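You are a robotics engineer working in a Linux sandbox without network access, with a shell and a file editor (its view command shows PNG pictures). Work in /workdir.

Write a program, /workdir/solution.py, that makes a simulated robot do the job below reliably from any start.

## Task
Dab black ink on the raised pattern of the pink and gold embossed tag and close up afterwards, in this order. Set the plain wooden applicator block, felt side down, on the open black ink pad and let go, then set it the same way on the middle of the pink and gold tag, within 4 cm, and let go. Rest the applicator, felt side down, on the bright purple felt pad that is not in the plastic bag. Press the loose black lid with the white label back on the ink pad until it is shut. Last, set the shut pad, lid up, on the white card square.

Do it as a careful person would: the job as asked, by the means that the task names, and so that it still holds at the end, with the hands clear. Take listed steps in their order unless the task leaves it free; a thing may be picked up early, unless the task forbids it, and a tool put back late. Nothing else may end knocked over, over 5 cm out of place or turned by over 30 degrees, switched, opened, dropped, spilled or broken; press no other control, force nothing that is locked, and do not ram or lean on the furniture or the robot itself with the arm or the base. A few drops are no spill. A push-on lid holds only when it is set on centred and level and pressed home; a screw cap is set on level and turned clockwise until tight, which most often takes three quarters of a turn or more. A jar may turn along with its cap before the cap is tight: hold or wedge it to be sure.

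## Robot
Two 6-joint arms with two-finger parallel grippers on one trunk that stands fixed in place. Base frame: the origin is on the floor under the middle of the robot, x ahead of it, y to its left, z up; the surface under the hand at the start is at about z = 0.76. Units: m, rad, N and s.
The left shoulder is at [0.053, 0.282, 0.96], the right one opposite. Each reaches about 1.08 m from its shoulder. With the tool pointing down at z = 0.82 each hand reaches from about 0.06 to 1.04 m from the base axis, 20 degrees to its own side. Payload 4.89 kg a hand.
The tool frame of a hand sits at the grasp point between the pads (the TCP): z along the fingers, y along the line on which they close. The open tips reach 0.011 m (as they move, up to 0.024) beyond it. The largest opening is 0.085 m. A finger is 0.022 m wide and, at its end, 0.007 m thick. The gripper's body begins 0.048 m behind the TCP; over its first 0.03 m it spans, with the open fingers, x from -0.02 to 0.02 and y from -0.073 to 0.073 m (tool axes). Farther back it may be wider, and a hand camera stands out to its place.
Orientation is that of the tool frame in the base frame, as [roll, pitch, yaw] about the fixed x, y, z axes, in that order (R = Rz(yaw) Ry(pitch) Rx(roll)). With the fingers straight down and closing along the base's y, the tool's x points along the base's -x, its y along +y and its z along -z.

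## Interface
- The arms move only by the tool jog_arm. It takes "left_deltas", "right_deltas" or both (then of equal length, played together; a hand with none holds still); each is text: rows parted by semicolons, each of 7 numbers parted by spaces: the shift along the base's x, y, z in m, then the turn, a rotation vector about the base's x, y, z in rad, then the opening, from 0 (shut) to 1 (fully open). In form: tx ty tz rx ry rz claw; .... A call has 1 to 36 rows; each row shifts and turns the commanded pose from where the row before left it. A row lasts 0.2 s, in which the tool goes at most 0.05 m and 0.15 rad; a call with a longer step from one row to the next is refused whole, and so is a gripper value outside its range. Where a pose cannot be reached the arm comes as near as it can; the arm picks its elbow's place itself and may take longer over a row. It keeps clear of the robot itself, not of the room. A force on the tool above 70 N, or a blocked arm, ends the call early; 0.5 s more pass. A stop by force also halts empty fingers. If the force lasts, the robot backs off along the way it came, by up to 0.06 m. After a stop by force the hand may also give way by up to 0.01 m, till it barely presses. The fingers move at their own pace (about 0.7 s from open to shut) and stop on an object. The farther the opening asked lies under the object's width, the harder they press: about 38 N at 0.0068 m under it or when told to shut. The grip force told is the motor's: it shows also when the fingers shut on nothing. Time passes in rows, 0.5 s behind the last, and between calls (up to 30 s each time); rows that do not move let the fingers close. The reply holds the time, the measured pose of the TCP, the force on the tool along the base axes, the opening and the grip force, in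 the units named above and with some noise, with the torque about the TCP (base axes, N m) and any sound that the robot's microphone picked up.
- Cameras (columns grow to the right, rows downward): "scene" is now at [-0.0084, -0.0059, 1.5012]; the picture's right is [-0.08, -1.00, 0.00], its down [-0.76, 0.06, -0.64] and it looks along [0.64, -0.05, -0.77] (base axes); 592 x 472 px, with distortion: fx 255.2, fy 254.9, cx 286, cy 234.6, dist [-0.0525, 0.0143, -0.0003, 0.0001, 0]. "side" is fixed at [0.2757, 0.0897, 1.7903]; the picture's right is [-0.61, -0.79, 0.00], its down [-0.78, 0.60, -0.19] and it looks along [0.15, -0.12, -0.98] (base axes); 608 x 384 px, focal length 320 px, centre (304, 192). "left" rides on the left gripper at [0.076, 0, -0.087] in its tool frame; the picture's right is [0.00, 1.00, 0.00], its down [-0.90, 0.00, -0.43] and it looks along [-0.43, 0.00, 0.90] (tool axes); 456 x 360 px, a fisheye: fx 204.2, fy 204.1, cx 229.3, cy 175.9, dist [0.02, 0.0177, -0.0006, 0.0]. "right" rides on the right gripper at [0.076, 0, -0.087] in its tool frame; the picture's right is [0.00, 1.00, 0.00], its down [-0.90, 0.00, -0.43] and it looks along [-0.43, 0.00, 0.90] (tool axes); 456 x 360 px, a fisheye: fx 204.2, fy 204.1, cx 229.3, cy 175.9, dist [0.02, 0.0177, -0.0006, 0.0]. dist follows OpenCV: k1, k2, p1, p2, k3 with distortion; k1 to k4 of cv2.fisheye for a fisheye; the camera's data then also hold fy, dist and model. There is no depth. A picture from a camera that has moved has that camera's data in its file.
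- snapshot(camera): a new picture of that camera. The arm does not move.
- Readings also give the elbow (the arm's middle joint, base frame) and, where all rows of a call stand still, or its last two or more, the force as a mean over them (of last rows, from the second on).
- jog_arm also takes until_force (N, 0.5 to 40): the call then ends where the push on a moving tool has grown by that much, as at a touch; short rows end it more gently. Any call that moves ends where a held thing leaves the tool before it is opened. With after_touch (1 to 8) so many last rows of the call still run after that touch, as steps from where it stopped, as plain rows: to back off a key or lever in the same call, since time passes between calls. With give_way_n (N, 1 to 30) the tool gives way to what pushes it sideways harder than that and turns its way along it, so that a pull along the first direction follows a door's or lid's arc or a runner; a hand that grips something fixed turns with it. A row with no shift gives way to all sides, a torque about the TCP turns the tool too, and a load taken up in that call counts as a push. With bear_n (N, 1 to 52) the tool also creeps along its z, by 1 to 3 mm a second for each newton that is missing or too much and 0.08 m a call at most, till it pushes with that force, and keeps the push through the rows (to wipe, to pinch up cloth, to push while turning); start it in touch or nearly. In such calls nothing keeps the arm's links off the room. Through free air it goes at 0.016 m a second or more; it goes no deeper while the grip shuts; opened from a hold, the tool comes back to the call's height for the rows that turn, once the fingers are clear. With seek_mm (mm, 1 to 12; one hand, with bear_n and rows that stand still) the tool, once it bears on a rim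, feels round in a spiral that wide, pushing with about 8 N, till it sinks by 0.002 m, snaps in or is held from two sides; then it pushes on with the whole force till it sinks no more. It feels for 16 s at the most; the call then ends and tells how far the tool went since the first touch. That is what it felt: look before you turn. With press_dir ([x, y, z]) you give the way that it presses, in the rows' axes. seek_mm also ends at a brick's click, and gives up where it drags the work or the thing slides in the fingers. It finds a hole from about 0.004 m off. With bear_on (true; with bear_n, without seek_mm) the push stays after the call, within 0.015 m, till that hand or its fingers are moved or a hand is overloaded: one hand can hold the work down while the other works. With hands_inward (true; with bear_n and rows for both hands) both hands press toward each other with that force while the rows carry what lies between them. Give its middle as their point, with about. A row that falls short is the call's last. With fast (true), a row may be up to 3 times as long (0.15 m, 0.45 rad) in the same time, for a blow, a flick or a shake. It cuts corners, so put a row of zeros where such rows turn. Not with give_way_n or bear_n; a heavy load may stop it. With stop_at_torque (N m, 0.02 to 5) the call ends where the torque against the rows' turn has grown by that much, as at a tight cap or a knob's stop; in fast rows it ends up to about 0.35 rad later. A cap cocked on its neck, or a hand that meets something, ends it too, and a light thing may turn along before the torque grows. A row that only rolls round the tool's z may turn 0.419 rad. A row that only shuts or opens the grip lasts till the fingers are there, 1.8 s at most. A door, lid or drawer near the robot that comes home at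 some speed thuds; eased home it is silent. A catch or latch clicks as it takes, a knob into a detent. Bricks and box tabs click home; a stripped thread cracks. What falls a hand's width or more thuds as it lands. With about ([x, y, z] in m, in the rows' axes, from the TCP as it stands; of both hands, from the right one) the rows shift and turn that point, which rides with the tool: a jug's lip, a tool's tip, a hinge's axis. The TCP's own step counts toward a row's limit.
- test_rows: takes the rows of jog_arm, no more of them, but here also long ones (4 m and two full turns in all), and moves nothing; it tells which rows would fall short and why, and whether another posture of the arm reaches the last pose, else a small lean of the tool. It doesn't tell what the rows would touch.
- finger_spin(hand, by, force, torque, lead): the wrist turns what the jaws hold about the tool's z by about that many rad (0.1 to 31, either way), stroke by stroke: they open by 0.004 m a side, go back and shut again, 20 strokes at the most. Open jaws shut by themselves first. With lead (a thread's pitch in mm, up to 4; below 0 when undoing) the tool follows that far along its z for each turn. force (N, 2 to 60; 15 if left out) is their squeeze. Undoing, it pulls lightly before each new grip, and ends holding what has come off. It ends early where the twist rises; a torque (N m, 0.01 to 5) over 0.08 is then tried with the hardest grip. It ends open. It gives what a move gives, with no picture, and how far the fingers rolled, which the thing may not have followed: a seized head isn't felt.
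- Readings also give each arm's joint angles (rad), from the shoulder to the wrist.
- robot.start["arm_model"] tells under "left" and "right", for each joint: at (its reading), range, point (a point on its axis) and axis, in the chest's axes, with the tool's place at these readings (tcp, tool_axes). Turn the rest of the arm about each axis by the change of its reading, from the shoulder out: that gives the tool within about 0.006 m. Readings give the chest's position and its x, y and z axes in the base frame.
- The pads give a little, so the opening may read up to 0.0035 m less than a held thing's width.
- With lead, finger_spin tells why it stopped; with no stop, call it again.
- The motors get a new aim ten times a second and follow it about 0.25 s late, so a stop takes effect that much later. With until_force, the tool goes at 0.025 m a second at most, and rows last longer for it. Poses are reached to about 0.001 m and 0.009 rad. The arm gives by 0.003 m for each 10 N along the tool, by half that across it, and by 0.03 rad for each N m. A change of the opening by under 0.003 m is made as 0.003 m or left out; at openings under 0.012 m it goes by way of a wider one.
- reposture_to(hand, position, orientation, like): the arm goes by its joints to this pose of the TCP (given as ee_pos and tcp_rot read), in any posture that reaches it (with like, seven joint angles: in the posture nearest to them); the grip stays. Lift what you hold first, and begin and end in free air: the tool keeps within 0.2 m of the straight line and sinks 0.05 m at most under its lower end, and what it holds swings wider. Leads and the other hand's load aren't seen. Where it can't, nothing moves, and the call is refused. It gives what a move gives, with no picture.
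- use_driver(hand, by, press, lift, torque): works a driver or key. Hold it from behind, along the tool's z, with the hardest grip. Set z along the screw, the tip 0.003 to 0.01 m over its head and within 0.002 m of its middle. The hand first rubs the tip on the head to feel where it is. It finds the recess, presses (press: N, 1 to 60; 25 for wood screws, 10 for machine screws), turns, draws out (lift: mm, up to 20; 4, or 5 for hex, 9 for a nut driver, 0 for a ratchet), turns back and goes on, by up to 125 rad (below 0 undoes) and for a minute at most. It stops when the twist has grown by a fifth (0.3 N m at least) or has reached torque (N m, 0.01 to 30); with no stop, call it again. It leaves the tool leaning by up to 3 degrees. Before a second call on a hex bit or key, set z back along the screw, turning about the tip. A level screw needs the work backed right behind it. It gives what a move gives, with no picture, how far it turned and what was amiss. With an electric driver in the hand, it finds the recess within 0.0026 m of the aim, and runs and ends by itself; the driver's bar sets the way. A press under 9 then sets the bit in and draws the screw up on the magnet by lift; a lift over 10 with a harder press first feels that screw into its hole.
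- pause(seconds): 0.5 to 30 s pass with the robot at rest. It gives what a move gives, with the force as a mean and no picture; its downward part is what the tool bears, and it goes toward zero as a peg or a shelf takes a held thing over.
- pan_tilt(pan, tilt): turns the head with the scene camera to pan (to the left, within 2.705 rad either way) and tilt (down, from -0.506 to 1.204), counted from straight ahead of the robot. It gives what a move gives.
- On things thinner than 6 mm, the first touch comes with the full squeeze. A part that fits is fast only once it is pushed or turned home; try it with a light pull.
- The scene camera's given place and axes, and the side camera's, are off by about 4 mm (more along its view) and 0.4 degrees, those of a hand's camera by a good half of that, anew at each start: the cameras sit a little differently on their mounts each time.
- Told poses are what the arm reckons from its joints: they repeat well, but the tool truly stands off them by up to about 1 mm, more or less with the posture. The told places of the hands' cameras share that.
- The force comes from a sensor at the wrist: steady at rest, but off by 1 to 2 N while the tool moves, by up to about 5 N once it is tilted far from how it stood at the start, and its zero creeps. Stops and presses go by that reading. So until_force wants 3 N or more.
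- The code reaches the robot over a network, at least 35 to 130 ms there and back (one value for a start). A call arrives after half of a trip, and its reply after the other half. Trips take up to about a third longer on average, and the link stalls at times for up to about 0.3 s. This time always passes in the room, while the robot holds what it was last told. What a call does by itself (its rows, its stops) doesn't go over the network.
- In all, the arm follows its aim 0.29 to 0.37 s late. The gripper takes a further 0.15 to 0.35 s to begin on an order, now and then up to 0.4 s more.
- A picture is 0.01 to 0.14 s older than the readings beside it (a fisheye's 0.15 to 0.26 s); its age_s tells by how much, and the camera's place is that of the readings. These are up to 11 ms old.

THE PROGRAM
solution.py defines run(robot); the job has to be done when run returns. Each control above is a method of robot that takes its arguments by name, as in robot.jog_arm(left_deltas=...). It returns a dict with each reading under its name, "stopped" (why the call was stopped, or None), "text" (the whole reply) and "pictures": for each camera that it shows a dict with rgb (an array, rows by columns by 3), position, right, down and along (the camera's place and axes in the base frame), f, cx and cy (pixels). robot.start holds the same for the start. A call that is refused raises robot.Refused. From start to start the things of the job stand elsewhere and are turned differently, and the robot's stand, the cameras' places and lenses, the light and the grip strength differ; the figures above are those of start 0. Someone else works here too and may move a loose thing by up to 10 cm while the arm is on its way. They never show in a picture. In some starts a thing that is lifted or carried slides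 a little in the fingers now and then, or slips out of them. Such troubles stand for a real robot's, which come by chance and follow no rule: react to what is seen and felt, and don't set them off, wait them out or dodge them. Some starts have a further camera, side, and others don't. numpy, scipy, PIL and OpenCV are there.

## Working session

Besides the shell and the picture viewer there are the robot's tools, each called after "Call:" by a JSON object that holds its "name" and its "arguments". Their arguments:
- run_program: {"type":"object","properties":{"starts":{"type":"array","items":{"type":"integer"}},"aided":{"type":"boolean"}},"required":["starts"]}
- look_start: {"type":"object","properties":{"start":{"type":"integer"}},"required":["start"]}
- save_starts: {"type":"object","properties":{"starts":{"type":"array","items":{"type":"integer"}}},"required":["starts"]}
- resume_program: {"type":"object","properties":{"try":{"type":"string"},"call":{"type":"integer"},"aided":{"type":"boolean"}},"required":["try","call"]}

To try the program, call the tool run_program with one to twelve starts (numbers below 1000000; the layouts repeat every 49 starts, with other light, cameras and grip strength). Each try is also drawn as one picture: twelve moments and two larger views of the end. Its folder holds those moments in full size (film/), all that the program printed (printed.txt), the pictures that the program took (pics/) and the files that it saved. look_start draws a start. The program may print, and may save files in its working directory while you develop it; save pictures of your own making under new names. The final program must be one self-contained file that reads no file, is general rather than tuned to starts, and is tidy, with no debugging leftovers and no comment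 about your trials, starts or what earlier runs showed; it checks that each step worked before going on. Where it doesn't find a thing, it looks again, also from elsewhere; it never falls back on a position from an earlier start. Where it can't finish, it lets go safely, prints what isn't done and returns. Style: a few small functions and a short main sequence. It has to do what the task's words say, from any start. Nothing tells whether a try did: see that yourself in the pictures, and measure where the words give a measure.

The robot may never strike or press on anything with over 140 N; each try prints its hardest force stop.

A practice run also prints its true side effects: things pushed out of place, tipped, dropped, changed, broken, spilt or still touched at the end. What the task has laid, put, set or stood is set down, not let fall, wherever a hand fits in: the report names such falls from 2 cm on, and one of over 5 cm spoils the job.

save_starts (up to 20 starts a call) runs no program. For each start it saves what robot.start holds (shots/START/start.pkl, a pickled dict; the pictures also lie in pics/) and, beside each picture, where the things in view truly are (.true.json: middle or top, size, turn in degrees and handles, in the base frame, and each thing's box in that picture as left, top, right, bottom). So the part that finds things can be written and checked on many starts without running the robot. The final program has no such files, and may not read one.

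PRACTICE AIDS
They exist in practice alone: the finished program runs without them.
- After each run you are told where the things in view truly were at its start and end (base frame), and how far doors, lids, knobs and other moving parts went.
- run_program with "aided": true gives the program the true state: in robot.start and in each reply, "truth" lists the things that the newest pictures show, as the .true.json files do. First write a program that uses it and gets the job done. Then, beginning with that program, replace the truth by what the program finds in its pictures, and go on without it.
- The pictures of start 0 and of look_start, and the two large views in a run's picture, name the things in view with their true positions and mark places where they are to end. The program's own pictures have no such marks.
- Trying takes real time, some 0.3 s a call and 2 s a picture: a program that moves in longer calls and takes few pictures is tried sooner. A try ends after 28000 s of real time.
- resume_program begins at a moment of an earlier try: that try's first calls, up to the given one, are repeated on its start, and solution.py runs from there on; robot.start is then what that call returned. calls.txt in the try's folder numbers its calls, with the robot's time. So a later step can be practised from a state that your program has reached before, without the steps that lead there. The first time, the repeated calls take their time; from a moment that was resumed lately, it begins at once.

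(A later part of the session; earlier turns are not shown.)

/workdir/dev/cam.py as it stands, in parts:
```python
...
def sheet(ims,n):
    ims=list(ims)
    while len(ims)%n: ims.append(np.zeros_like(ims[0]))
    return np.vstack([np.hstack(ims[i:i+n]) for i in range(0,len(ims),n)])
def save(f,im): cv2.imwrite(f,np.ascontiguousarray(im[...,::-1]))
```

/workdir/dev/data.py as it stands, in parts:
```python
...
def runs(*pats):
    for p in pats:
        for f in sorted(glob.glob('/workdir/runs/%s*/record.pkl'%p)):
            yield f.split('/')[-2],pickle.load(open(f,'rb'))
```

```bash
cd /workdir/dev; ls; cat build.sh; cat head.py; cat motion.py
```

```text
a.png
aided1.py
aidlib.py
b.png
base.py
build.sh
cam.py
data.py
exp_down.py
exp_felt.py
exp_fine.py
exp_press.py
exp_slide.py
exp_slow.py
exp_stretch.py
exp_tips.py
exp_wipe.py
h.png
head.py
job.py
kin.py
lg.sh
m0.png
m12.png
m24.png
m36.png
motion.py
moved.py
offsets.json
see.py
see_truth.py
t_over.py
t_plan.py
truth.py
v.png
wrap.py
#!/bin/bash
# usage: build.sh truth|dev|final
cd /workdir
case $1 in
 truth) cat dev/head.py dev/see_truth.py dev/motion.py dev/job.py dev/wrap.py > solution.py;;
 dev) cat dev/head.py dev/see.py dev/motion.py dev/job.py dev/wrap.py > solution.py;;
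 final) cat dev/head.py dev/see.py dev/motion.py dev/job.py > solution.py;;
esac
python3 -m py_compile solution.py
"""Ink the embossed tag with the applicator, put the applicator by, shut the ink pad and set it on the card."""
from collections import namedtuple
from itertools import product

import cv2
import numpy as np
from scipy.ndimage import map_coordinates
from scipy.optimize import minimize
from scipy.spatial.transform import Rotation

TABLE = 0.76
TRAVEL_Z = TABLE + 0.12   # an empty hand passes over the things on the table at this height
CARRY = 0.035             # a carried thing is kept this low, so that a slip does no harm
OVERSHOOT = 0.025         # so far past a target the hand camera sees it behind the carried thing
OPEN = 0.085
ATTEMPTS = 6

# A thing's place is [x, y, z of its foot, yaw of its long side]. A hand's pose is [x, y, z, yaw, tilt].
# A thing is known by its outlines: boxes that stand out from their surroundings by a tint.
Thing = namedtuple('Thing', 'name length width height outlines')
Outline = namedtuple('Outline', 'tint length width bottom top offset', defaults=(0.0, 0.0, 0.0))


def lidded(name, height):
    return Thing(name, 0.096, 0.066, height, (Outline('white', 0.066, 0.052, height, height, 0.0075),
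                                              Outline('blue', 0.096, 0.066, 0.0, height)))


APPLICATOR = Thing('applicator', 0.056, 0.036, 0.0235, (Outline('yellow', 0.056, 0.036, 0.003, 0.0235),))
PAD = Thing('ink pad', 0.096, 0.066, 0.016, (Outline('dark blue', 0.096, 0.066, 0.0, 0.008),))
LID = lidded('lid', 0.012)
SHUT_PAD = lidded('shut ink pad', 0.021)
TAG = Thing('tag', 0.158, 0.079, 0.001, (Outline('bright', 0.158, 0.079), Outline('speckled', 0.158, 0.079)))
FELT = Thing('purple felt', 0.04, 0.029, 0.002, (Outline('purple', 0.04, 0.029, 0.0, 0.001),))
CARD = Thing('card', 0.1, 0.1, 0.002, (Outline('bright', 0.1, 0.1, 0.0, 0.002),))
SHEET = Thing('craft sheet', 0.28, 0.22, 0.0, (Outline('bright', 0.28, 0.22),))


class Trouble(Exception):
    """Something did not go as planned; the step can be tried again."""


def require(condition, complaint):
    if not condition:
        raise Trouble(complaint)


# ---------------------------------------------------------------- geometry

def wrap(angle, period=2 * np.pi):
    return (angle + period / 2) % period - period / 2


def turned(xy, angle):
    return np.asarray(xy) @ [[np.cos(angle), np.sin(angle)], [-np.sin(angle), np.cos(angle)]]


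def distance(a, b):
    return np.hypot(a[0] - b[0], a[1] - b[1])


def covers(thing, place, xy, margin=0.0):
    """Whether xy lies within the thing's outline, widened by margin."""
    local = np.abs(turned(xy - place[:2], -place[3]))
    return np.all(local < np.array([thing.length, thing.width]) / 2 + margin, axis=-1)


def tool_axes(yaw, tilt):
    """Fingers down and closing level, leaning by tilt so that they point out along yaw."""
    return Rotation.from_euler('yz', [-tilt, yaw]).as_matrix() @ np.diag([-1.0, 1.0, -1.0])


def tip_pose(xy, z, yaw, tilt, opening):
    """The hand's pose that has the fingertips over xy, their lowest edge at z."""
    beyond = 0.011 + 0.055 * (np.sqrt(1 - ((opening / 2 - 0.005) / 0.057) ** 2) - 0.753)
    contact = np.r_[xy, z + 0.011 * np.sin(tilt) + 0.008 * np.cos(tilt)]
    return np.r_[contact - tool_axes(yaw, tilt)[:, 2] * (beyond - 0.008), yaw, tilt]


def shifted(pose, ahead=0.0, up=0.0):
    return pose + np.r_[turned([ahead, 0], pose[3]), up, 0, 0]


def taken_along(what, before, after):
    """Where a place or pose ends up when it rides with something that goes from before to after."""
    turn = after[3] - before[3]
    return np.r_[after[:2] + turned(what[:2] - before[:2], turn), what[2] + after[2] - before[2], what[3] + turn, what[4:]]


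# ---------------------------------------------------------------- arms

class Arm:
    """One hand, with its commanded pose and its latest readings."""

    def __init__(self, robot, name):
        self.robot, self.name = robot, name
        self.side = 1 if name == 'left' else -1
        self.model = robot.start['arm_model'][name]
        self.chest = np.array(robot.start['chest position'])
        self.base = self.chest + self.model['point'][0]
        self.reply = robot.start
        self.opening = OPEN
        self.pose = self.measured()
        self.rest = np.array([0.36, 0.52 * self.side, 1.0, 0, 0])

    def measured(self):
        axes = Rotation.from_euler('xyz', self.reply[self.name + '_tcp_rot']).as_matrix()
        return np.r_[self.reply[self.name + '_ee_pos'], np.arctan2(-axes[0, 1], axes[1, 1]), np.arcsin(-axes[2, 0])]

    def width(self):
        return self.reply[self.name + '_gripper_width']

    def bearing(self, place):
        return np.arctan2(place[1] - self.base[1], place[0] - self.base[0])

    def forward(self, joints):
        """The TCP, the tool's axes and the Jacobian at these joint angles."""
        turn, shift, axes, points = np.eye(3), self.chest, [], []
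        for axis, point, angle in zip(self.model['axis'], self.model['point'], joints - self.model['at']):
            axes.append(turn @ axis)
            points.append(turn @ point + shift)
            joint = cv2.Rodrigues(np.multiply(axis, angle))[0]
            shift, turn = shift + turn @ (point - joint @ point), turn @ joint
        tcp = turn @ self.model['tcp'] + shift
        jacobian = np.c_[np.cross(axes, tcp - points), 0.3 * np.array(axes)].T
        return tcp, turn @ np.transpose(self.model['tool_axes']), jacobian

    def reaches(self, pose):
        """Whether the arm gets there with its elbow and wrist away from their ends."""
        joints, wanted = np.array(self.model['at']), tool_axes(*pose[3:])
        for _ in range(25):
            tcp, axes, jacobian = self.forward(joints)
            error = np.r_[pose[:3] - tcp, 0.3 * cv2.Rodrigues(wanted @ axes.T)[0].ravel()]
            if np.linalg.norm(error) < 5e-4:
                return 0.25 < joints[3] < 2.8 and abs(joints[5] - np.pi / 2) < 1.1 and abs(joints[6]) < 2.3
            change = jacobian.T @ np.linalg.solve(jacobian @ jacobian.T + 1e-4 * np.eye(6), error)
            joints = np.clip(joints + change * min(1, 0.5 / np.abs(change).max()), *np.transpose(self.model['range']))
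        return False

    def jog(self, rows, **options):
        text = ';'.join(' '.join('%.4f' % v for v in [*row, self.opening / OPEN]) for row in rows)
        self.reply = self.robot.jog_arm(**{self.name + '_deltas': text}, **options)

    def move(self, *goals, step=0.04, **options):
        """Go straight through the goals. Trouble if the arm is stopped or falls short."""
        path = [self.pose]
        for goal in goals:
            way = goal - path[-1]
            count = int(max(np.linalg.norm(way[:3]) / step, np.linalg.norm(way[3:]) / 0.14)) + 1
            path += list(np.linspace(path[-1], goal, count + 1)[1:])
        path = np.round(path, 4)   # as the robot rounds its rows
        for first in range(0, len(path) - 1, 36):
            part = path[first:first + 37]
            self.jog([np.r_[b[:3] - a[:3], cv2.Rodrigues(tool_axes(*b[3:]) @ tool_axes(*a[3:]).T)[0].ravel()]
                      for a, b in zip(part, part[1:])], **options)
            self.pose = part[-1]
            if self.reply['stopped'] or np.linalg.norm(self.measured()[:3] - self.pose[:3]) > 0.008:
                self.pose = self.measured()
                raise Trouble(self.reply['stopped'] or 'the %s hand fell short' % self.name)

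    def at_height(self, z):
        return np.r_[self.pose[:2], z, self.pose[3:]]

    def travel(self, goal):
        """Move the empty hand to goal over the things on the table; to and from its rest, by the table's near side."""
        path = [self.at_height(max(self.pose[2], TRAVEL_Z)), np.r_[goal[:2], max(goal[2], TRAVEL_Z), goal[3:]], goal]
        if min(distance(self.pose, self.rest), distance(goal, self.rest)) < 0.01:
            path.insert(1, np.array([0.48, 0.22 * self.side, 0.96, 0, 0]))
        self.move(*path)

    def lower(self, z, force=4, step=0.003):
        """Go down towards z. True if the hand met something on the way."""
        start = self.pose
        try:
            self.move(self.at_height(z), step=step, until_force=force)
        except Trouble as stop:
            if 'force' not in str(stop):
                raise
            self.pose = np.r_[start[:2], self.pose[2], start[3:]]
            return True
        return False

    def grip(self, opening):
        self.opening = min(opening, OPEN)
        self.jog([np.zeros(6)])

    def park(self):
        """Stand aside, clear of the work and of the scene camera's view."""
        if distance(self.pose, self.rest) > 0.01:
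            self.travel(self.rest)

    def picture(self):
        return self.robot.snapshot(camera=self.name)['pictures'][self.name]
```

```bash
cd /workdir/dev; cat job.py
```

```text
# ---------------------------------------------------------------- keeping track of the table

class Bench:
    """The robot at the table, and the places where it last saw the things."""

    def __init__(self, robot):
        self.robot = robot
        self.arms = [Arm(robot, 'left'), Arm(robot, 'right')]
        self.places = {}
        self.overview = self.sheet = self.clutter = None
        self.way_back = None   # the grasp that holds a thing, while one is held

    def other(self, arm):
        return self.arms[arm is self.arms[0]]

    def survey(self, pan=0.0):
        """Take in the whole table with the head camera."""
        for arm in self.arms:
            arm.park()
        self.robot.pan_tilt(pan=pan, tilt=0.85)
        self.overview = self.robot.snapshot(camera='scene')['pictures']['scene']
        self.sheet = next(iter(candidates(self.overview, SHEET)), None)
        self.clutter = clutter_map(self.overview, self.sheet)

    def floor(self, thing, xy):
        """The height of what the thing would stand on at xy."""
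        under = [other.height for other, place in self.places.items()
                 if other is not thing and thing in (APPLICATOR, LID, SHUT_PAD) and other is not APPLICATOR
                 and covers(other, place, xy)]
        return TABLE + max(under, default=0)

    def look(self, arm, thing, near, yaw=None):
        """Look for the thing from close above near, and note its place. False if it is not there."""
        self.places.pop(thing, None)
        self.other(arm).park()
        for _ in range(3):
            arm.opening = OPEN
            arm.travel(viewpoint(arm, near, yaw))
            place = recognise(arm.picture(), thing, near[:2], self.floor(thing, near[:2]))
            if place is None:
                break
            if distance(place, near) < 0.025 and place[2] == self.floor(thing, place[:2]):
                self.places[thing] = place
                break
            near = place
        return thing in self.places

    def find(self, thing):
        """The thing's place. Unless it is known, the likely spots are looked at, and then the whole table."""
        if thing not in self.places:
            sweep = [np.array(xy) for y in (-0.18, 0.0, 0.18, 0.36) for xy in product((0.38, 0.56, 0.74, 0.92), [y])]
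            found = any(self.look(min(self.arms, key=lambda arm: distance(arm.base, near)), thing, near)
                        for near in candidates(self.overview, thing) + sweep)
            require(found, 'the %s is not to be seen' % thing.name)
        return self.places[thing]

    def let_go(self):
        """Put back whatever is still held, and take the hands away."""
        if self.way_back:
            arm, width, take = self.way_back[:3]
            if arm.width() > 0.01:
                height = max(arm.pose[2], take[2] + CARRY / 2)
                arm.move(arm.at_height(height), np.r_[take[:2], height, take[3:]], step=0.025)
                arm.lower(take[2] - 0.01)
            arm.grip(width + 0.014)
            self.way_back = None
        for arm in sorted(self.arms, key=lambda arm: arm.opening):
            arm.park()


def viewpoint(arm, near, yaw=None):
    """The most upright pose in reach from which the hand camera sees the spot near ahead of the fingers."""
    for tilt in np.arange(0, 0.75, 0.12):
        for heading in [yaw] * (yaw is not None) + [arm.bearing(near)]:
            pose = shifted(np.r_[near[:2], TRAVEL_Z, heading, tilt], ahead=0.02 - 0.12 * np.tan(tilt))
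            if arm.reaches(pose):
                return pose
    raise Trouble('the spot is out of reach')


# ---------------------------------------------------------------- planning

Grasp = namedtuple('Grasp', 'arm width take leave turn slide')
Slide = namedtuple('Slide', 'pin path')
HAND = np.array([[0, -0.03, 0], [0, 0.03, 0], [0, -0.07, -0.06], [0, 0.07, -0.06],
                 [0.07, -0.02, -0.08], [0.07, 0.02, -0.08], [0.1, 0, -0.09]])   # fingers, knuckles and camera


def crowding(bench, pose):
    """How much stands under the low parts of a hand at this pose."""
    points = pose[:3] + HAND @ tool_axes(*pose[3:]).T
    return bench.clutter(points[:, :2]) @ np.exp((TABLE - points[:, 2]) / 0.06)


def plan_slide(bench, arm, place):
    """Where the other hand holds the craft sheet down, and the way along which this one draws the felt off it."""
    inner = np.array([SHEET.length, SHEET.width]) / 2 - 0.02
    wanted = turned(place[:2] + [0.02, -0.085 * arm.side] - bench.sheet[:2], -bench.sheet[3])
    spot = bench.sheet[:2] + turned(np.clip(wanted, -inner, inner), bench.sheet[3])
    if (place[1] - spot[1]) * arm.side < 0.075:
        return None
    way = (place[:2] - spot) / distance(place, spot)
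    length = next(far for far in np.arange(0.07, 0.5, 0.01) if not covers(SHEET, bench.sheet, place[:2] + far * way, 0.035))
    path = np.array([np.r_[far * way, up, 0, 0] for far, up in ((0, 0.015), (0.06, 0.025), (length, 0.028))])
    return Slide(tip_pose(spot, TABLE, 1.13 * arm.side, 0.6, 0), path)


def grasps(bench, thing, target, arm):
    """The ways for this arm to take the thing and to leave it on the target, each with a cost."""
    start, goal = bench.find(thing), bench.find(target)
    soft = thing is APPLICATOR
    clearance = 0.008 if soft else 0.003
    on_sheet = soft and bench.sheet is not None and start[2] == TABLE and covers(SHEET, bench.sheet, start[:2], 0.04)
    slide = plan_slide(bench, arm, start) if on_sheet else None
    turns = np.arange(0, 2 * np.pi, np.pi / (6 if soft else 1 if thing is LID else 2))
    for quarter, tilt in product(range(0, 4, 1 if soft else 2), np.arange(0, 0.9, 0.09)):
        width = thing.length if quarter % 2 else thing.width
        off = wrap(start[3] + quarter * np.pi / 2 - arm.bearing(start))
        take = tip_pose(start[:2], start[2] + clearance, arm.bearing(start) + off, tilt, width)
        cost = (6 * tilt + 0.4 * (quarter % 2) + (1.5 if on_sheet else 0.3) * off ** 2 + 2 * distance(arm.base, start)
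                + 8 * crowding(bench, take) + 100 * (on_sheet and not slide))
        for turn in turns:
            off = wrap(goal[3] + turn + quarter * np.pi / 2 - arm.bearing(goal))
            leave = tip_pose(goal[:2], goal[2] + target.height + clearance, arm.bearing(goal) + off, tilt, width)
            askew = abs(wrap(turn, np.pi)) if target in (PAD, FELT) else 0
            yield (cost + 1.5 * askew + 0.3 * off ** 2 + 2 * distance(arm.base, goal) + 8 * crowding(bench, leave),
                   Grasp(arm, width, take, leave, turn, slide))


def plan(bench, thing, target, arms):
    """The cheapest grasp whose poses are all in reach."""
    known = {}

    def reaches(arm, pose):
        key = arm.name, pose.tobytes()
        if key not in known:
            known[key] = arm.reaches(pose)
        return known[key]

    for _, grasp in sorted((option for arm in arms for option in grasps(bench, thing, target, arm)), key=lambda o: o[0]):
        poses = [grasp.take, shifted(grasp.leave, OVERSHOOT, CARRY)] + ([grasp.take + grasp.slide.path[-1]] if grasp.slide else [])
        if all(reaches(grasp.arm, pose) for pose in poses):
            return grasp
    raise Trouble('no grasp of the %s is in reach' % thing.name)


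# ---------------------------------------------------------------- the steps

def pick(bench, thing, target):
    """Take a fresh look at the thing and grip it."""
    grasp = plan(bench, thing, target, bench.arms)
    arm = grasp.arm
    require(bench.look(arm, thing, bench.find(thing), grasp.take[3]), 'the %s is gone' % thing.name)
    grasp = plan(bench, thing, target, [arm])
    arm.opening = grasp.width + 0.014
    arm.travel(shifted(grasp.take, up=0.03))
    if arm.lower(grasp.take[2], force=5, step=0.005):
        require(arm.pose[2] - grasp.take[2] < thing.height - 0.016, 'the hand met something over the %s' % thing.name)
        arm.move(shifted(arm.pose, up=0.002))
    arm.grip(0)
    grasp = bench.way_back = grasp._replace(take=arm.pose)
    require(abs(arm.width() - grasp.width) < 0.004, 'the grip missed the %s' % thing.name)
    return grasp


def draw_off_sheet(bench, grasp):
    """The felt clings to the craft sheet: hold the sheet down and draw the felt off it slowly."""
    arm, helper = grasp.arm, bench.other(grasp.arm)
    pin, path = grasp.slide.pin, grasp.take + grasp.slide.path
    arm.move(path[0], step=0.002)
    helper.opening = 0
    helper.travel(shifted(pin, up=0.025))
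    helper.lower(pin[2] - 0.01, step=0.002)
    helper.move(shifted(helper.pose, up=-0.003), step=0.002)
    arm.move(*path[1:], step=0.001)
    helper.park()


def bring_over(bench, thing, target, grasp, held):
    """Look at the carried thing and at the target in one picture, and line the two up. held is how it was gripped."""
    arm = grasp.arm
    height = grasp.take[2] - held[2] + TABLE + CARRY
    arm.move(arm.at_height(height), shifted(np.r_[grasp.leave[:2], height, grasp.leave[3:]], OVERSHOOT), step=0.025)
    picture = arm.picture()
    require(abs(arm.width() - grasp.width) < 0.004, 'the %s slipped' % thing.name)
    carried = confirm(picture, thing, taken_along(held, grasp.take, arm.pose))
    require(carried is not None, 'the %s does not sit right in the fingers' % thing.name)
    goal = confirm(picture, target, bench.places.pop(target), behind=(thing, carried))
    require(goal is not None, 'the %s has moved' % target.name)
    bench.places[target] = goal
    yaw = carried[3] + wrap(goal[3] + grasp.turn - carried[3], np.pi)
    arm.move(taken_along(arm.pose, carried, np.r_[goal[:2], carried[2], yaw]), step=0.02)


def press_home(arm):
    """Press the held lid down until it snaps in."""
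    arm.lower(arm.pose[2] - 0.02, force=25, step=0.0007)
    require('snap' in arm.reply['text'], 'the lid did not snap in')


def transfer(bench, thing, target):
    """Set the thing on the target, let go, and see that it is there."""
    grasp = pick(bench, thing, target)
    arm, held = grasp.arm, bench.places.pop(thing)
    if grasp.slide:
        draw_off_sheet(bench, grasp)
    bring_over(bench, thing, target, grasp, held)
    require(arm.lower(grasp.leave[2] - 0.014, force=3.5, step=0.002), 'the %s met nothing' % thing.name)
    goal = bench.places[target]
    if thing is LID:
        press_home(arm)
        thing = SHUT_PAD
        del bench.places[PAD]
    arm.grip(grasp.width + 0.014)
    bench.way_back = None
    arm.move(arm.at_height(arm.pose[2] + 0.04))
    require(bench.look(arm, thing, goal, arm.pose[3]) and distance(bench.places[thing], goal) < 0.01,
            'the %s is not on the %s' % (thing.name, target.name))


def accomplish(bench, thing, target):
    """Try a step until it has worked, from a fresh view of the table after each failure."""
    for attempt in range(ATTEMPTS):
        try:
            if attempt or bench.overview is None:
                bench.let_go()
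                bench.survey(pan=0.15 * (-1) ** attempt * (attempt > 1))
            transfer(bench, thing, target)
            return True
        except (Trouble, bench.robot.Refused) as trouble:
            print('%s onto %s: %s' % (thing.name, target.name, trouble))
    return False


def run(robot):
    bench = Bench(robot)
    steps = [(APPLICATOR, PAD), (APPLICATOR, TAG), (APPLICATOR, FELT), (LID, PAD), (SHUT_PAD, CARD)]
    while steps and accomplish(bench, *steps[0]):
        steps.pop(0)
    try:
        bench.let_go()
    except (Trouble, robot.Refused) as trouble:
        print('The hands could not be put away: %s' % trouble)
    for thing, target in steps:
        print('Not done: %s onto %s.' % (thing.name, target.name))
```

```bash
cd /workdir/dev; cat see.py; cat see_truth.py; cat wrap.py; cat data.py; cat t_over.py
```

```text
# ---------------------------------------------------------------- seeing

def tints(rgb):
    """Colour measures, each scaled so that a clear edge of its things is a step of 1 or more."""
    rgb = rgb.astype(np.float32)
    red, green, blue = np.moveaxis(np.log(rgb + 10), -1, 0)
    grey = rgb.mean(axis=2)
    bright = np.log(grey + 10)
    bluish = (blue - (red + green) / 2) / 0.1
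    hue = np.log(rgb[..., 0] + 25) - np.log(rgb[..., 1] + 25)
    return {'bright': bright / 0.5,
            'white': grey / np.percentile(grey, 99) / 0.3,
            'blue': bluish,
            'dark blue': bluish - 8 * np.maximum(bright - np.median(bright[grey > 8]) - 0.7, 0),
            'yellow': (green - blue) / 0.25,
            'purple': (np.minimum(red, blue) - green) / 0.4,
            'speckled': cv2.medianBlur(cv2.blur(np.abs(hue - cv2.medianBlur(hue, 5)), (3, 3)), 5) / 0.025}


class View:
    """A picture with its camera, less the parts that the hand or a carried thing hides."""

    def __init__(self, picture):
        self.picture = picture
        self.position = np.array(picture['position'])
        self.axes = np.array([picture['right'], picture['down'], picture['along']])
        self.tints = tints(picture['rgb'])
        self.hidden = np.zeros(picture['rgb'].shape[:2], np.uint8)
        self.blurred = {}

    def project(self, points):
        x, y, z = np.moveaxis((points - self.position) @ self.axes.T, -1, 0)
        camera, k = self.picture, self.picture['dist']
        if camera['model'] == 'fisheye':
            radius = np.hypot(x, y) + 1e-9
            angle = np.arctan2(radius, z)
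            scale = angle * np.polyval([k[3], k[2], k[1], k[0], 1], angle ** 2) / radius
        else:
            z = np.maximum(z, 0.01)
            scale = np.polyval([k[4], k[1], k[0], 1], (x * x + y * y) / z ** 2) / z
        return np.stack([camera['f'] * scale * x + camera['cx'], camera['fy'] * scale * y + camera['cy']], -1)

    def hide(self, origin, axes, low, high):
        """Leave out what lies behind the box from low to high in the frame (origin, axes)."""
        points = origin + np.array(list(product(*np.linspace(low, high, 5).T))) @ axes.T
        cv2.fillConvexPoly(self.hidden, cv2.convexHull(self.project(points).astype(np.int32)), 1)
        self.blurred = {}

    def sample(self, tint, blur, points):
        """The tint at these points, blurred by so many pixels; NaN where they can't be seen."""
        if (tint, blur) not in self.blurred:
            self.blurred[tint, blur] = np.where(self.hidden, np.nan, cv2.GaussianBlur(self.tints[tint], (0, 0), blur))
        return map_coordinates(self.blurred[tint, blur], np.moveaxis(self.project(points), -1, 0)[::-1], order=1, cval=np.nan)

    def pixel(self, place):
        """The size of a pixel at this place."""
        return np.linalg.norm(place[:3] - self.position) / self.picture['f']

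    def steps(self, thing, places, gap, count):
        """How much more tint there is at gap inside the thing's outlines than outside: by place, side and point."""
        blur = round(max(0.7, 0.4 * gap / self.pixel(places.mean(axis=0))), 1)
        x, y, z, yaw = places.T[:, :, None, None]
        outward = np.exp(1j * yaw) * 1j ** np.arange(4)[:, None]
        found = []
        for outline in thing.outlines:
            half = np.array([outline.length, outline.width] * 2)[:, None] / 2
            along = (np.roll(half, 1) - gap) * np.linspace(-0.9, 0.9, count)
            edge = x + 1j * y + outline.offset * np.exp(1j * yaw) + outward * (half + 1j * along)
            faces_camera = ((complex(*self.position[:2]) - edge) / outward).real > 0
            height = z + np.where(faces_camera, outline.bottom, outline.top)
            inner, outer = (self.sample(outline.tint, blur, np.stack([xy.real, xy.imag, height], -1))
                            for xy in (edge - gap * outward, edge + gap * outward))
            found.append(inner - outer)
        return np.concatenate(found, axis=1)

    def likeness(self, thing, places, gap, count=5):
        """From 0 to 1: whether all the thing's sides that are in view show at these places."""
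        steps = np.tanh(self.steps(thing, places, gap, count))
        seen = np.isfinite(steps).sum(axis=2)
        sides = np.nansum(steps, axis=2) / np.maximum(seen, 1)
        weakest = np.where(seen > count / 4, sides, 1).min(axis=1)
        return (np.nansum(steps, axis=(1, 2)) / np.maximum(seen.sum(axis=1), 1) + weakest) / 2, seen.mean(axis=1) / count

    def fit(self, thing, place, gap, free_height=False):
        """The place near this one at which the thing's outlines are sharpest."""
        units = np.diag([gap, gap, 2 * gap, 2 * gap / thing.length])[[0, 1, 2, 3] if free_height else [0, 1, 3]]
        seen = np.isfinite(self.steps(thing, place[None], 1.5 * gap, 24))

        def dullness(change):
            return -np.nansum(np.tanh(self.steps(thing, (place + change @ units)[None], gap, 24)[seen] / 4))

        simplex = np.vstack([np.zeros(len(units)), 0.7 * np.eye(len(units))])
        best = minimize(dullness, simplex[0], method='Nelder-Mead', options=dict(initial_simplex=simplex, xatol=0.02, fatol=1))
        return place + best.x @ units


def search(view, thing, low, high, z, count):
    """The likeliest places of the thing between the corners low and high, best first, with their likeness."""
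    gap = thing.width / 7
    xy = np.array(list(product(*(np.arange(a, b, gap) for a, b in zip(low, high)))))
    tint = view.sample(thing.outlines[0].tint, 1.0, np.c_[xy, np.full(len(xy), z + thing.height / 2)])
    if thing.outlines[0].offset == 0 and np.isfinite(tint).any():
        xy = xy[tint > np.nanpercentile(tint, 60)]
    yaws = np.arange(0, np.pi * (2 if thing.outlines[0].offset else 1), np.pi / 14)
    places = np.c_[np.repeat(xy, len(yaws), axis=0), np.full(len(xy) * len(yaws), z), np.tile(yaws, len(xy))]
    scores = np.concatenate([np.prod(view.likeness(thing, part, gap), axis=0) for part in np.array_split(places, len(places) // 20000 + 1)])
    found = []
    for _ in range(count):
        place = view.fit(thing, places[np.argmax(scores)], gap)
        found.append((np.prod(view.likeness(thing, place[None], gap, 12)), place))
        scores[np.hypot(*(places[:, :2] - places[np.argmax(scores), :2]).T) < thing.width] = -1
    return sorted(found, key=lambda entry: -entry[0])


# ---- truth-based stand-in for perception
def project(p, pts):
    d=np.asarray(pts,float)-p['position']
    x,y,z=d@np.asarray(p['right']),d@np.asarray(p['down']),d@np.asarray(p['along'])
    k=p.get('dist'); fy=p.get('fy',p['f'])
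    z=np.maximum(z,1e-3); u,v=x/z,y/z
    r2=u*u+v*v; g=1+r2*(k[0]+r2*(k[1]+r2*k[4]))
    u,v=u*g+2*k[2]*u*v+k[3]*(r2+2*u*u), v*g+k[2]*(r2+2*v*v)+2*k[3]*u*v
    return np.stack([p['f']*u+p['cx'],fy*v+p['cy']],-1)
def candidates(picture,thing):
    p=true_place(thing)
    return [] if p is None else [np.r_[p[:2],TABLE,p[3]]]
def recognise(picture,thing,near,z):
    p=true_place(thing)
    return None if p is None or distance(p,near)>0.13 else np.r_[p[:2],z,p[3]]
def confirm(picture,thing,place,behind=None):
    p=true_place(thing)
    if p is None or distance(p,place)>0.012: return None
    return np.r_[p[:2],place[2],place[3]+wrap(p[3]-place[3],np.pi/2 if thing is CARD else np.pi)]
def clutter_map(picture,sheet):
    res=0.005
    xy=np.stack(np.meshgrid(np.arange(0.2,1.25,res),np.arange(-0.6,0.6,res),indexing='ij'),-1)
    uv=project(picture,np.dstack([xy,np.full(xy.shape[:2],TABLE)])).astype(np.float32)
    im=np.log(cv2.remap(cv2.GaussianBlur(picture['rgb'],(0,0),0.7),uv[...,0],uv[...,1],cv2.INTER_LINEAR)+8.0)
    d=im-np.median(im[20:150,50:200],axis=(0,1))
    m=(d[...,1]>0.55)|(d[...,1]-d[...,0]>0.3)
    if sheet is not None: m&=~covers(SHEET,sheet,xy,0.012)
    m=cv2.GaussianBlur(m.astype(np.float32),(0,0),3)
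    def f(p):
        i=np.clip(((p-[0.2,-0.6])/res).astype(int),0,np.array(m.shape)-1)
        return 0*m[i[:,0],i[:,1]]
    f.map=m
    return f




# ---- development wrapper: logs calls, keeps pictures with the truth
import pickle, builtins, time
TRUE={}; RECORD=[]; LOG=None
NAMES={'applicator':'wooden ink applicator','ink pad':'black ink pad','lid':'ink pad lid','shut ink pad':'black ink pad','tag':'inked embossed tag','purple felt':'purple felt pad','card':'white mount board square','craft sheet':'stained craft sheet'}
def true_place(thing,T=None):
    T=TRUE if T is None else T
    t=T.get(NAMES[thing.name])
    if t is None:
        REF={'fluted lid':(0.621,0.339),'foil tape roll':(0.706,0.397),'press lever':(0.818,-0.385),'upper die':(0.762,-0.385),'purple felt pad':(0.866,0.124),'stained craft sheet':(0.698,0.125)}
        n=next((n for n in REF if n in T),None)
        if n and thing.name in('lid','craft sheet'):
            off=np.round((np.array(T[n]['centre'][:2])-REF[n])/0.05)*0.05
            return np.r_[off+(0.42,0),TABLE,np.pi/2] if thing.name=='lid' else np.r_[off+(0.698,0.125),TABLE,0.064]
        return None
    if 'own_corners' in t:
        c=np.array(t['own_corners'])[:,:2]; d=max(c[1]-c[0],c[3]-c[0] if len(c)>3 else c[2]-c[1],key=np.linalg.norm); yaw=np.arctan2(d[1],d[0]); z=TABLE
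        if thing.name=='craft sheet': return np.r_[c.mean(0),z,yaw]
    else: yaw=np.radians(t['yaw'])+(np.pi/2 if thing.name=='tag' else 0); z=t['foot_top_z'][0]-(0.003 if thing.name=='applicator' else 0)
    return np.r_[t['centre'][:2],z,yaw]
def log(*a):
    if LOG: builtins.print(*a,file=LOG,flush=True)
class Spy:
    def __init__(s,robot): s.r=robot; s.start=robot.start; s.Refused=robot.Refused; s.n=0; s.last=robot.start; s.note(robot.start)
    def note(s,o):
        for t in o.get('truth') or []:
            n=t['name']
            if n in TRUE and n not in('clean felt pad','bottle cap',"applicator's hook tape",'used brown applicator felt') and np.linalg.norm(np.subtract(t['centre'],TRUE[n]['centre']))>0.003:
                log('   MOVED',n,TRUE[n]['centre'],TRUE[n].get('yaw'),'->',t['centre'],t.get('yaw'),t.get('tilt'),t.get('top_z'))
            TRUE[n]=t
        for c,p in (o.get('pictures') or {}).items():
            p['truth']={n:t for n,t in TRUE.items() if n in NAMES.values() or n=='used brown applicator felt'}; p['shown']=[t['name'] for t in o.get('truth') or []]; p['cam']=c; p['n']=s.n
            p['readings']={k:v for k,v in s.last.items() if k.startswith(c+'_') or k=='t'}
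    def __getattr__(s,name):
        def call(**k):
            o=getattr(s.r,name)(**k); s.n+=1
            if 'left_ee_pos' in o: s.last=o
            if name=='jog_arm':
                h='left' if 'left_deltas' in k else 'right'
                extra=[l[:130] for l in o['text'].split('\n') if not l.startswith(('left_','right_','t:','chest','head','left joints','right joints'))]
                R=Rotation.from_euler('xyz',o[h+'_tcp_rot']).as_matrix()
                log(s.n,h[0],k[h+'_deltas'].count(';')+1,k.get('until_force',''),'t',o['t'],o[h+'_ee_pos'],np.round(np.degrees([np.arctan2(-R[0,1],R[1,1]),np.arcsin(-R[2,0])]),1),o[h+'_wrist_force'],o[h+'_gripper_width'],*extra)
            else: log(s.n,name,k)
            s.note(o); return o
        return call
def recorded(name):
    f=globals()[name]
    def g(picture,thing,*a,**k):
        t0=time.process_time(); out=f(picture,thing,*a,**k); tp=true_place(thing)
        pic={k_:v for k_,v in picture.items() if not k_.startswith('_')} if not any(r['pic'].get('n')==picture.get('n') for r in RECORD) else next(r['pic'] for r in RECORD if r['pic'].get('n')==picture.get('n'))
        RECORD.append(dict(fn=name,pic=pic,thing=thing.name,args=a,kw={x:((y[0].name,y[1]) if x=='behind' else y) for x,y in k.items()},out=out,true=tp))
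        log('  ',name,thing.name,None if out is None else np.round(out,4).tolist(),'true',None if tp is None else np.round(tp,3).tolist(),TRUE.get(NAMES[thing.name],{}).get('tilt'),'%.1fs'%(time.process_time()-t0))
        return out
    globals()[name]=g
job=run
def run(robot):
    global LOG
    TRUE.clear(); RECORD.clear(); LOG=open('log.txt','w')
    if not globals().get('_done'):
        globals()['_done']=True
        for n in ('candidates','recognise','confirm'): recorded(n)
        globals()['print']=lambda *a: (log('PRINT',*a),builtins.print(str(a[0])[:110]))
        p0=plan
        def plan2(*a):
            t0=time.process_time(); g=p0(*a); log('   PLAN',a[1].name,a[2].name,g.arm.name,g.width,np.round(g.take,3),np.round(g.leave,3),round(g.turn,2),g.slide and np.round([g.slide.pin[:2],g.take[:2]+g.slide.path[-1][:2]],3).tolist(),'%.1fs'%(time.process_time()-t0)); return g
        globals()['plan']=plan2
    spy=Spy(robot)
    try:
        job(spy)
        if TRUE:
            spy.snapshot(camera='scene')
            log('END',*[(n,TRUE[n]['centre'],TRUE[n].get('foot_top_z')) for n in ('wooden ink applicator','used brown applicator felt','purple felt pad','black ink pad','ink pad lid','white mount board square') if n in TRUE])
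            robot.pan_tilt(pan=0.0,tilt=-0.4)
    finally:
        pickle.dump(RECORD,open('record.pkl','wb'))
import pickle,glob,numpy as np
def runs(*pats):
    for p in pats:
        for f in sorted(glob.glob('/workdir/runs/%s*/record.pkl'%p)):
            yield f.split('/')[-2],pickle.load(open(f,'rb'))
import sys,pickle,time,types,warnings; sys.path.insert(0,'/workdir/dev')
from data import *
def load():
    src=''.join(open('/workdir/dev/'+f).read() for f in ('head.py','see.py','motion.py','job.py','wrap.py'))
    S=types.ModuleType('S'); exec(src,S.__dict__); return S
if __name__=='__main__':
  S=load(); TH=[S.APPLICATOR,S.PAD,S.LID,S.TAG,S.FELT,S.CARD,S.SHEET]
  for name,R in runs(*sys.argv[1:]):
    v=S.View(R[0]['pic']); line='%-8s'%name[4:]; t0=time.time()
    for th in TH:
        t=next((r['true'] for r in R if r['thing']==th.name and r['true'] is not None),None)
        if t is None: t=S.true_place(th,R[0]['pic']['truth'])
        if t is None: line+=' |      ?     '; continue
        F=S.search(v,th,(0.25,-0.45),(1.12,0.52),S.TABLE,4)
        k=[i for i,f in enumerate(F) if S.distance(f[1],t)<0.02]
        o=max(f[0] for f in F if S.distance(f[1],t)>=0.02)
        line+=' |%d %2d/%2d %2dmm%3d'%(k[0],F[k[0]][0]*100,o*100,S.distance(F[k[0]][1],t)*1e3,np.degrees(S.wrap(F[k[0]][1][3]-t[3],np.pi/2 if th is S.CARD else np.pi))) if k else ' |MISS /%2d       '%(o*100)
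    print(line,'%.0fs'%(time.time()-t0))
```

```bash
cd /workdir/dev; cat cam.py; ls /workdir/runs | tr '\n' ' '; nproc; python3 - <<'E'
from data import *
for name,R in runs('020','021'):
    print(name,len(R),len({r['pic']['n'] for r in R}))
name,R=next(runs('021'))
for r in R: print(r['fn'],r['thing'],r['pic']['n'],r['pic']['cam'],r['out'] is not None, list(r['kw']))
print(R[3]['pic'].keys()); print(R[3]['pic']['readings'])
E
```

```text
import numpy as np, cv2
def project(p, pts):
    d=np.asarray(pts,float)-p['position']
    x,y,z=d@np.asarray(p['right']),d@np.asarray(p['down']),d@np.asarray(p['along'])
    k=p.get('dist'); fy=p.get('fy',p['f'])
    if p.get('model')=='fisheye':
        r=np.hypot(x,y)+1e-12; t=np.arctan2(r,z); t2=t*t
        s=t*(1+t2*(k[0]+t2*(k[1]+t2*(k[2]+t2*k[3]))))/r
        u,v=x*s,y*s
    else:
        z=np.maximum(z,1e-3); u,v=x/z,y/z
        if k is not None:
            r2=u*u+v*v; g=1+r2*(k[0]+r2*(k[1]+r2*k[4]))
            u,v=u*g+2*k[2]*u*v+k[3]*(r2+2*u*u), v*g+k[2]*(r2+2*v*v)+2*k[3]*u*v
    return np.stack([p['f']*u+p['cx'],fy*v+p['cy']],-1)
def ortho(p,c,half,res,z):
    hx,hy=(half,half) if np.isscalar(half) else half
    xs=c[0]+hx-np.arange(int(2*hx/res))*res; ys=c[1]+hy-np.arange(int(2*hy/res))*res
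    X,Y=np.meshgrid(xs,ys,indexing='ij')
    uv=project(p,np.stack([X,Y,np.full_like(X,z)],-1)).astype(np.float32)
    return cv2.remap(p['rgb'],uv[...,0],uv[...,1],cv2.INTER_CUBIC)
def sheet(ims,n):
    ims=list(ims)
    while len(ims)%n: ims.append(np.zeros_like(ims[0]))
    return np.vstack([np.hstack(ims[i:i+n]) for i in range(0,len(ims),n)])
def save(f,im): cv2.imwrite(f,np.ascontiguousarray(im[...,::-1]))
004_start2 005_start2 006_start2 007_start0 007_start26 007_start39 008_start0 008_start2 008_start47 009_start0 009_start2 009_start47 010_start2 010_start47 011_start12 011_start2 011_start47 012_start12 012_start2 012_start47 013_start12 013_start2 013_start9 014_start12 014_start2 014_start9 015_start12 015_start13 015_start2 016_start2 017_start12 017_start2 018_start18 019_start12 019_start2 020_start51 020_start54 020_start58 020_start79 021_start128 021_start61 021_start66 021_start69 021_start71 021_start75 021_start80 021_start87 021_start88 021_start90 2
020_start51 33 22
020_start54 33 22
020_start58 44 29
020_start79 16 14
021_start128 33 22
021_start61 33 22
021_start66 33 22
021_start69 33 22
021_start71 43 30
021_start75 37 25
021_start80 37 25
021_start87 35 24
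021_start88 33 22
021_start90 50 35
candidates craft sheet 4 scene True []
candidates applicator 4 scene True []
recognise applicator 6 left True []
candidates ink pad 4 scene True []
recognise ink pad 9 right True []
recognise applicator 12 left True []
confirm applicator 17 left True []
confirm ink pad 17 left True ['behind']
recognise applicator 23 left True []
candidates tag 4 scene True []
recognise tag 25 left True []
recognise applicator 27 left True []
confirm applicator 32 left True []
confirm tag 32 left True ['behind']
recognise applicator 38 left True []
candidates purple felt 4 scene True []
recognise purple felt 40 left True []
recognise applicator 42 left True []
confirm applicator 47 left True []
confirm purple felt 47 left True ['behind']
recognise applicator 53 left True []
candidates lid 4 scene True []
recognise lid 56 right True []
recognise lid 58 right True []
confirm lid 63 right True []
confirm ink pad 63 right True ['behind']
recognise shut ink pad 70 right True []
candidates card 4 scene True []
recognise card 72 right True []
recognise shut ink pad 74 right True []
confirm shut ink pad 79 right True []
confirm card 79 right True ['behind']
recognise shut ink pad 85 right True []
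dict_keys(['position', 'right', 'down', 'along', 'f', 'cx', 'cy', 'fy', 'dist', 'model', 'age_s', 'rgb', 'truth', 'shown', 'cam', 'n', 'readings'])
{'t': 8.8}
```

View /workdir/start0/pics/000_scene.png

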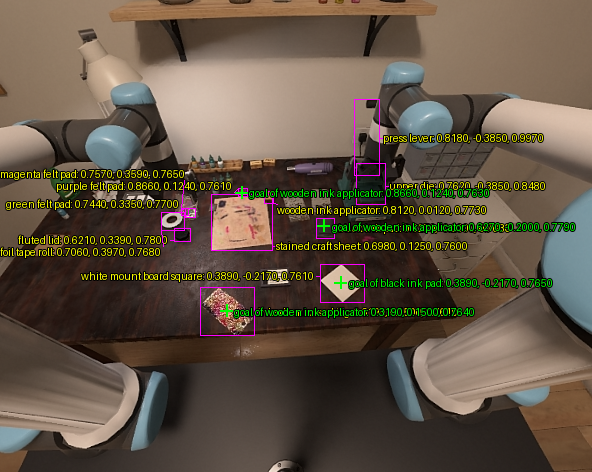

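```bash
cd /workdir/dev; python3 - <<'E'
from data import *
from cam import *
name,R=list(runs('021'))[2]
P={r['pic']['n']:r['pic'] for r in R}
ims=[]
for n,p in P.items():
    if p['cam']=='scene': continue
    im=p['rgb'].copy(); cv2.putText(im,'%d %s'%(n,','.join(r['thing'] for r in R if r['pic']['n']==n)),(5,15),0,0.5,(0,255,0),1); ims.append(im)
save('a.png',sheet(ims[:12],4)); save('b.png',sheet(ims[12:],3))
print(name)
E
```

```text
021_start66
```

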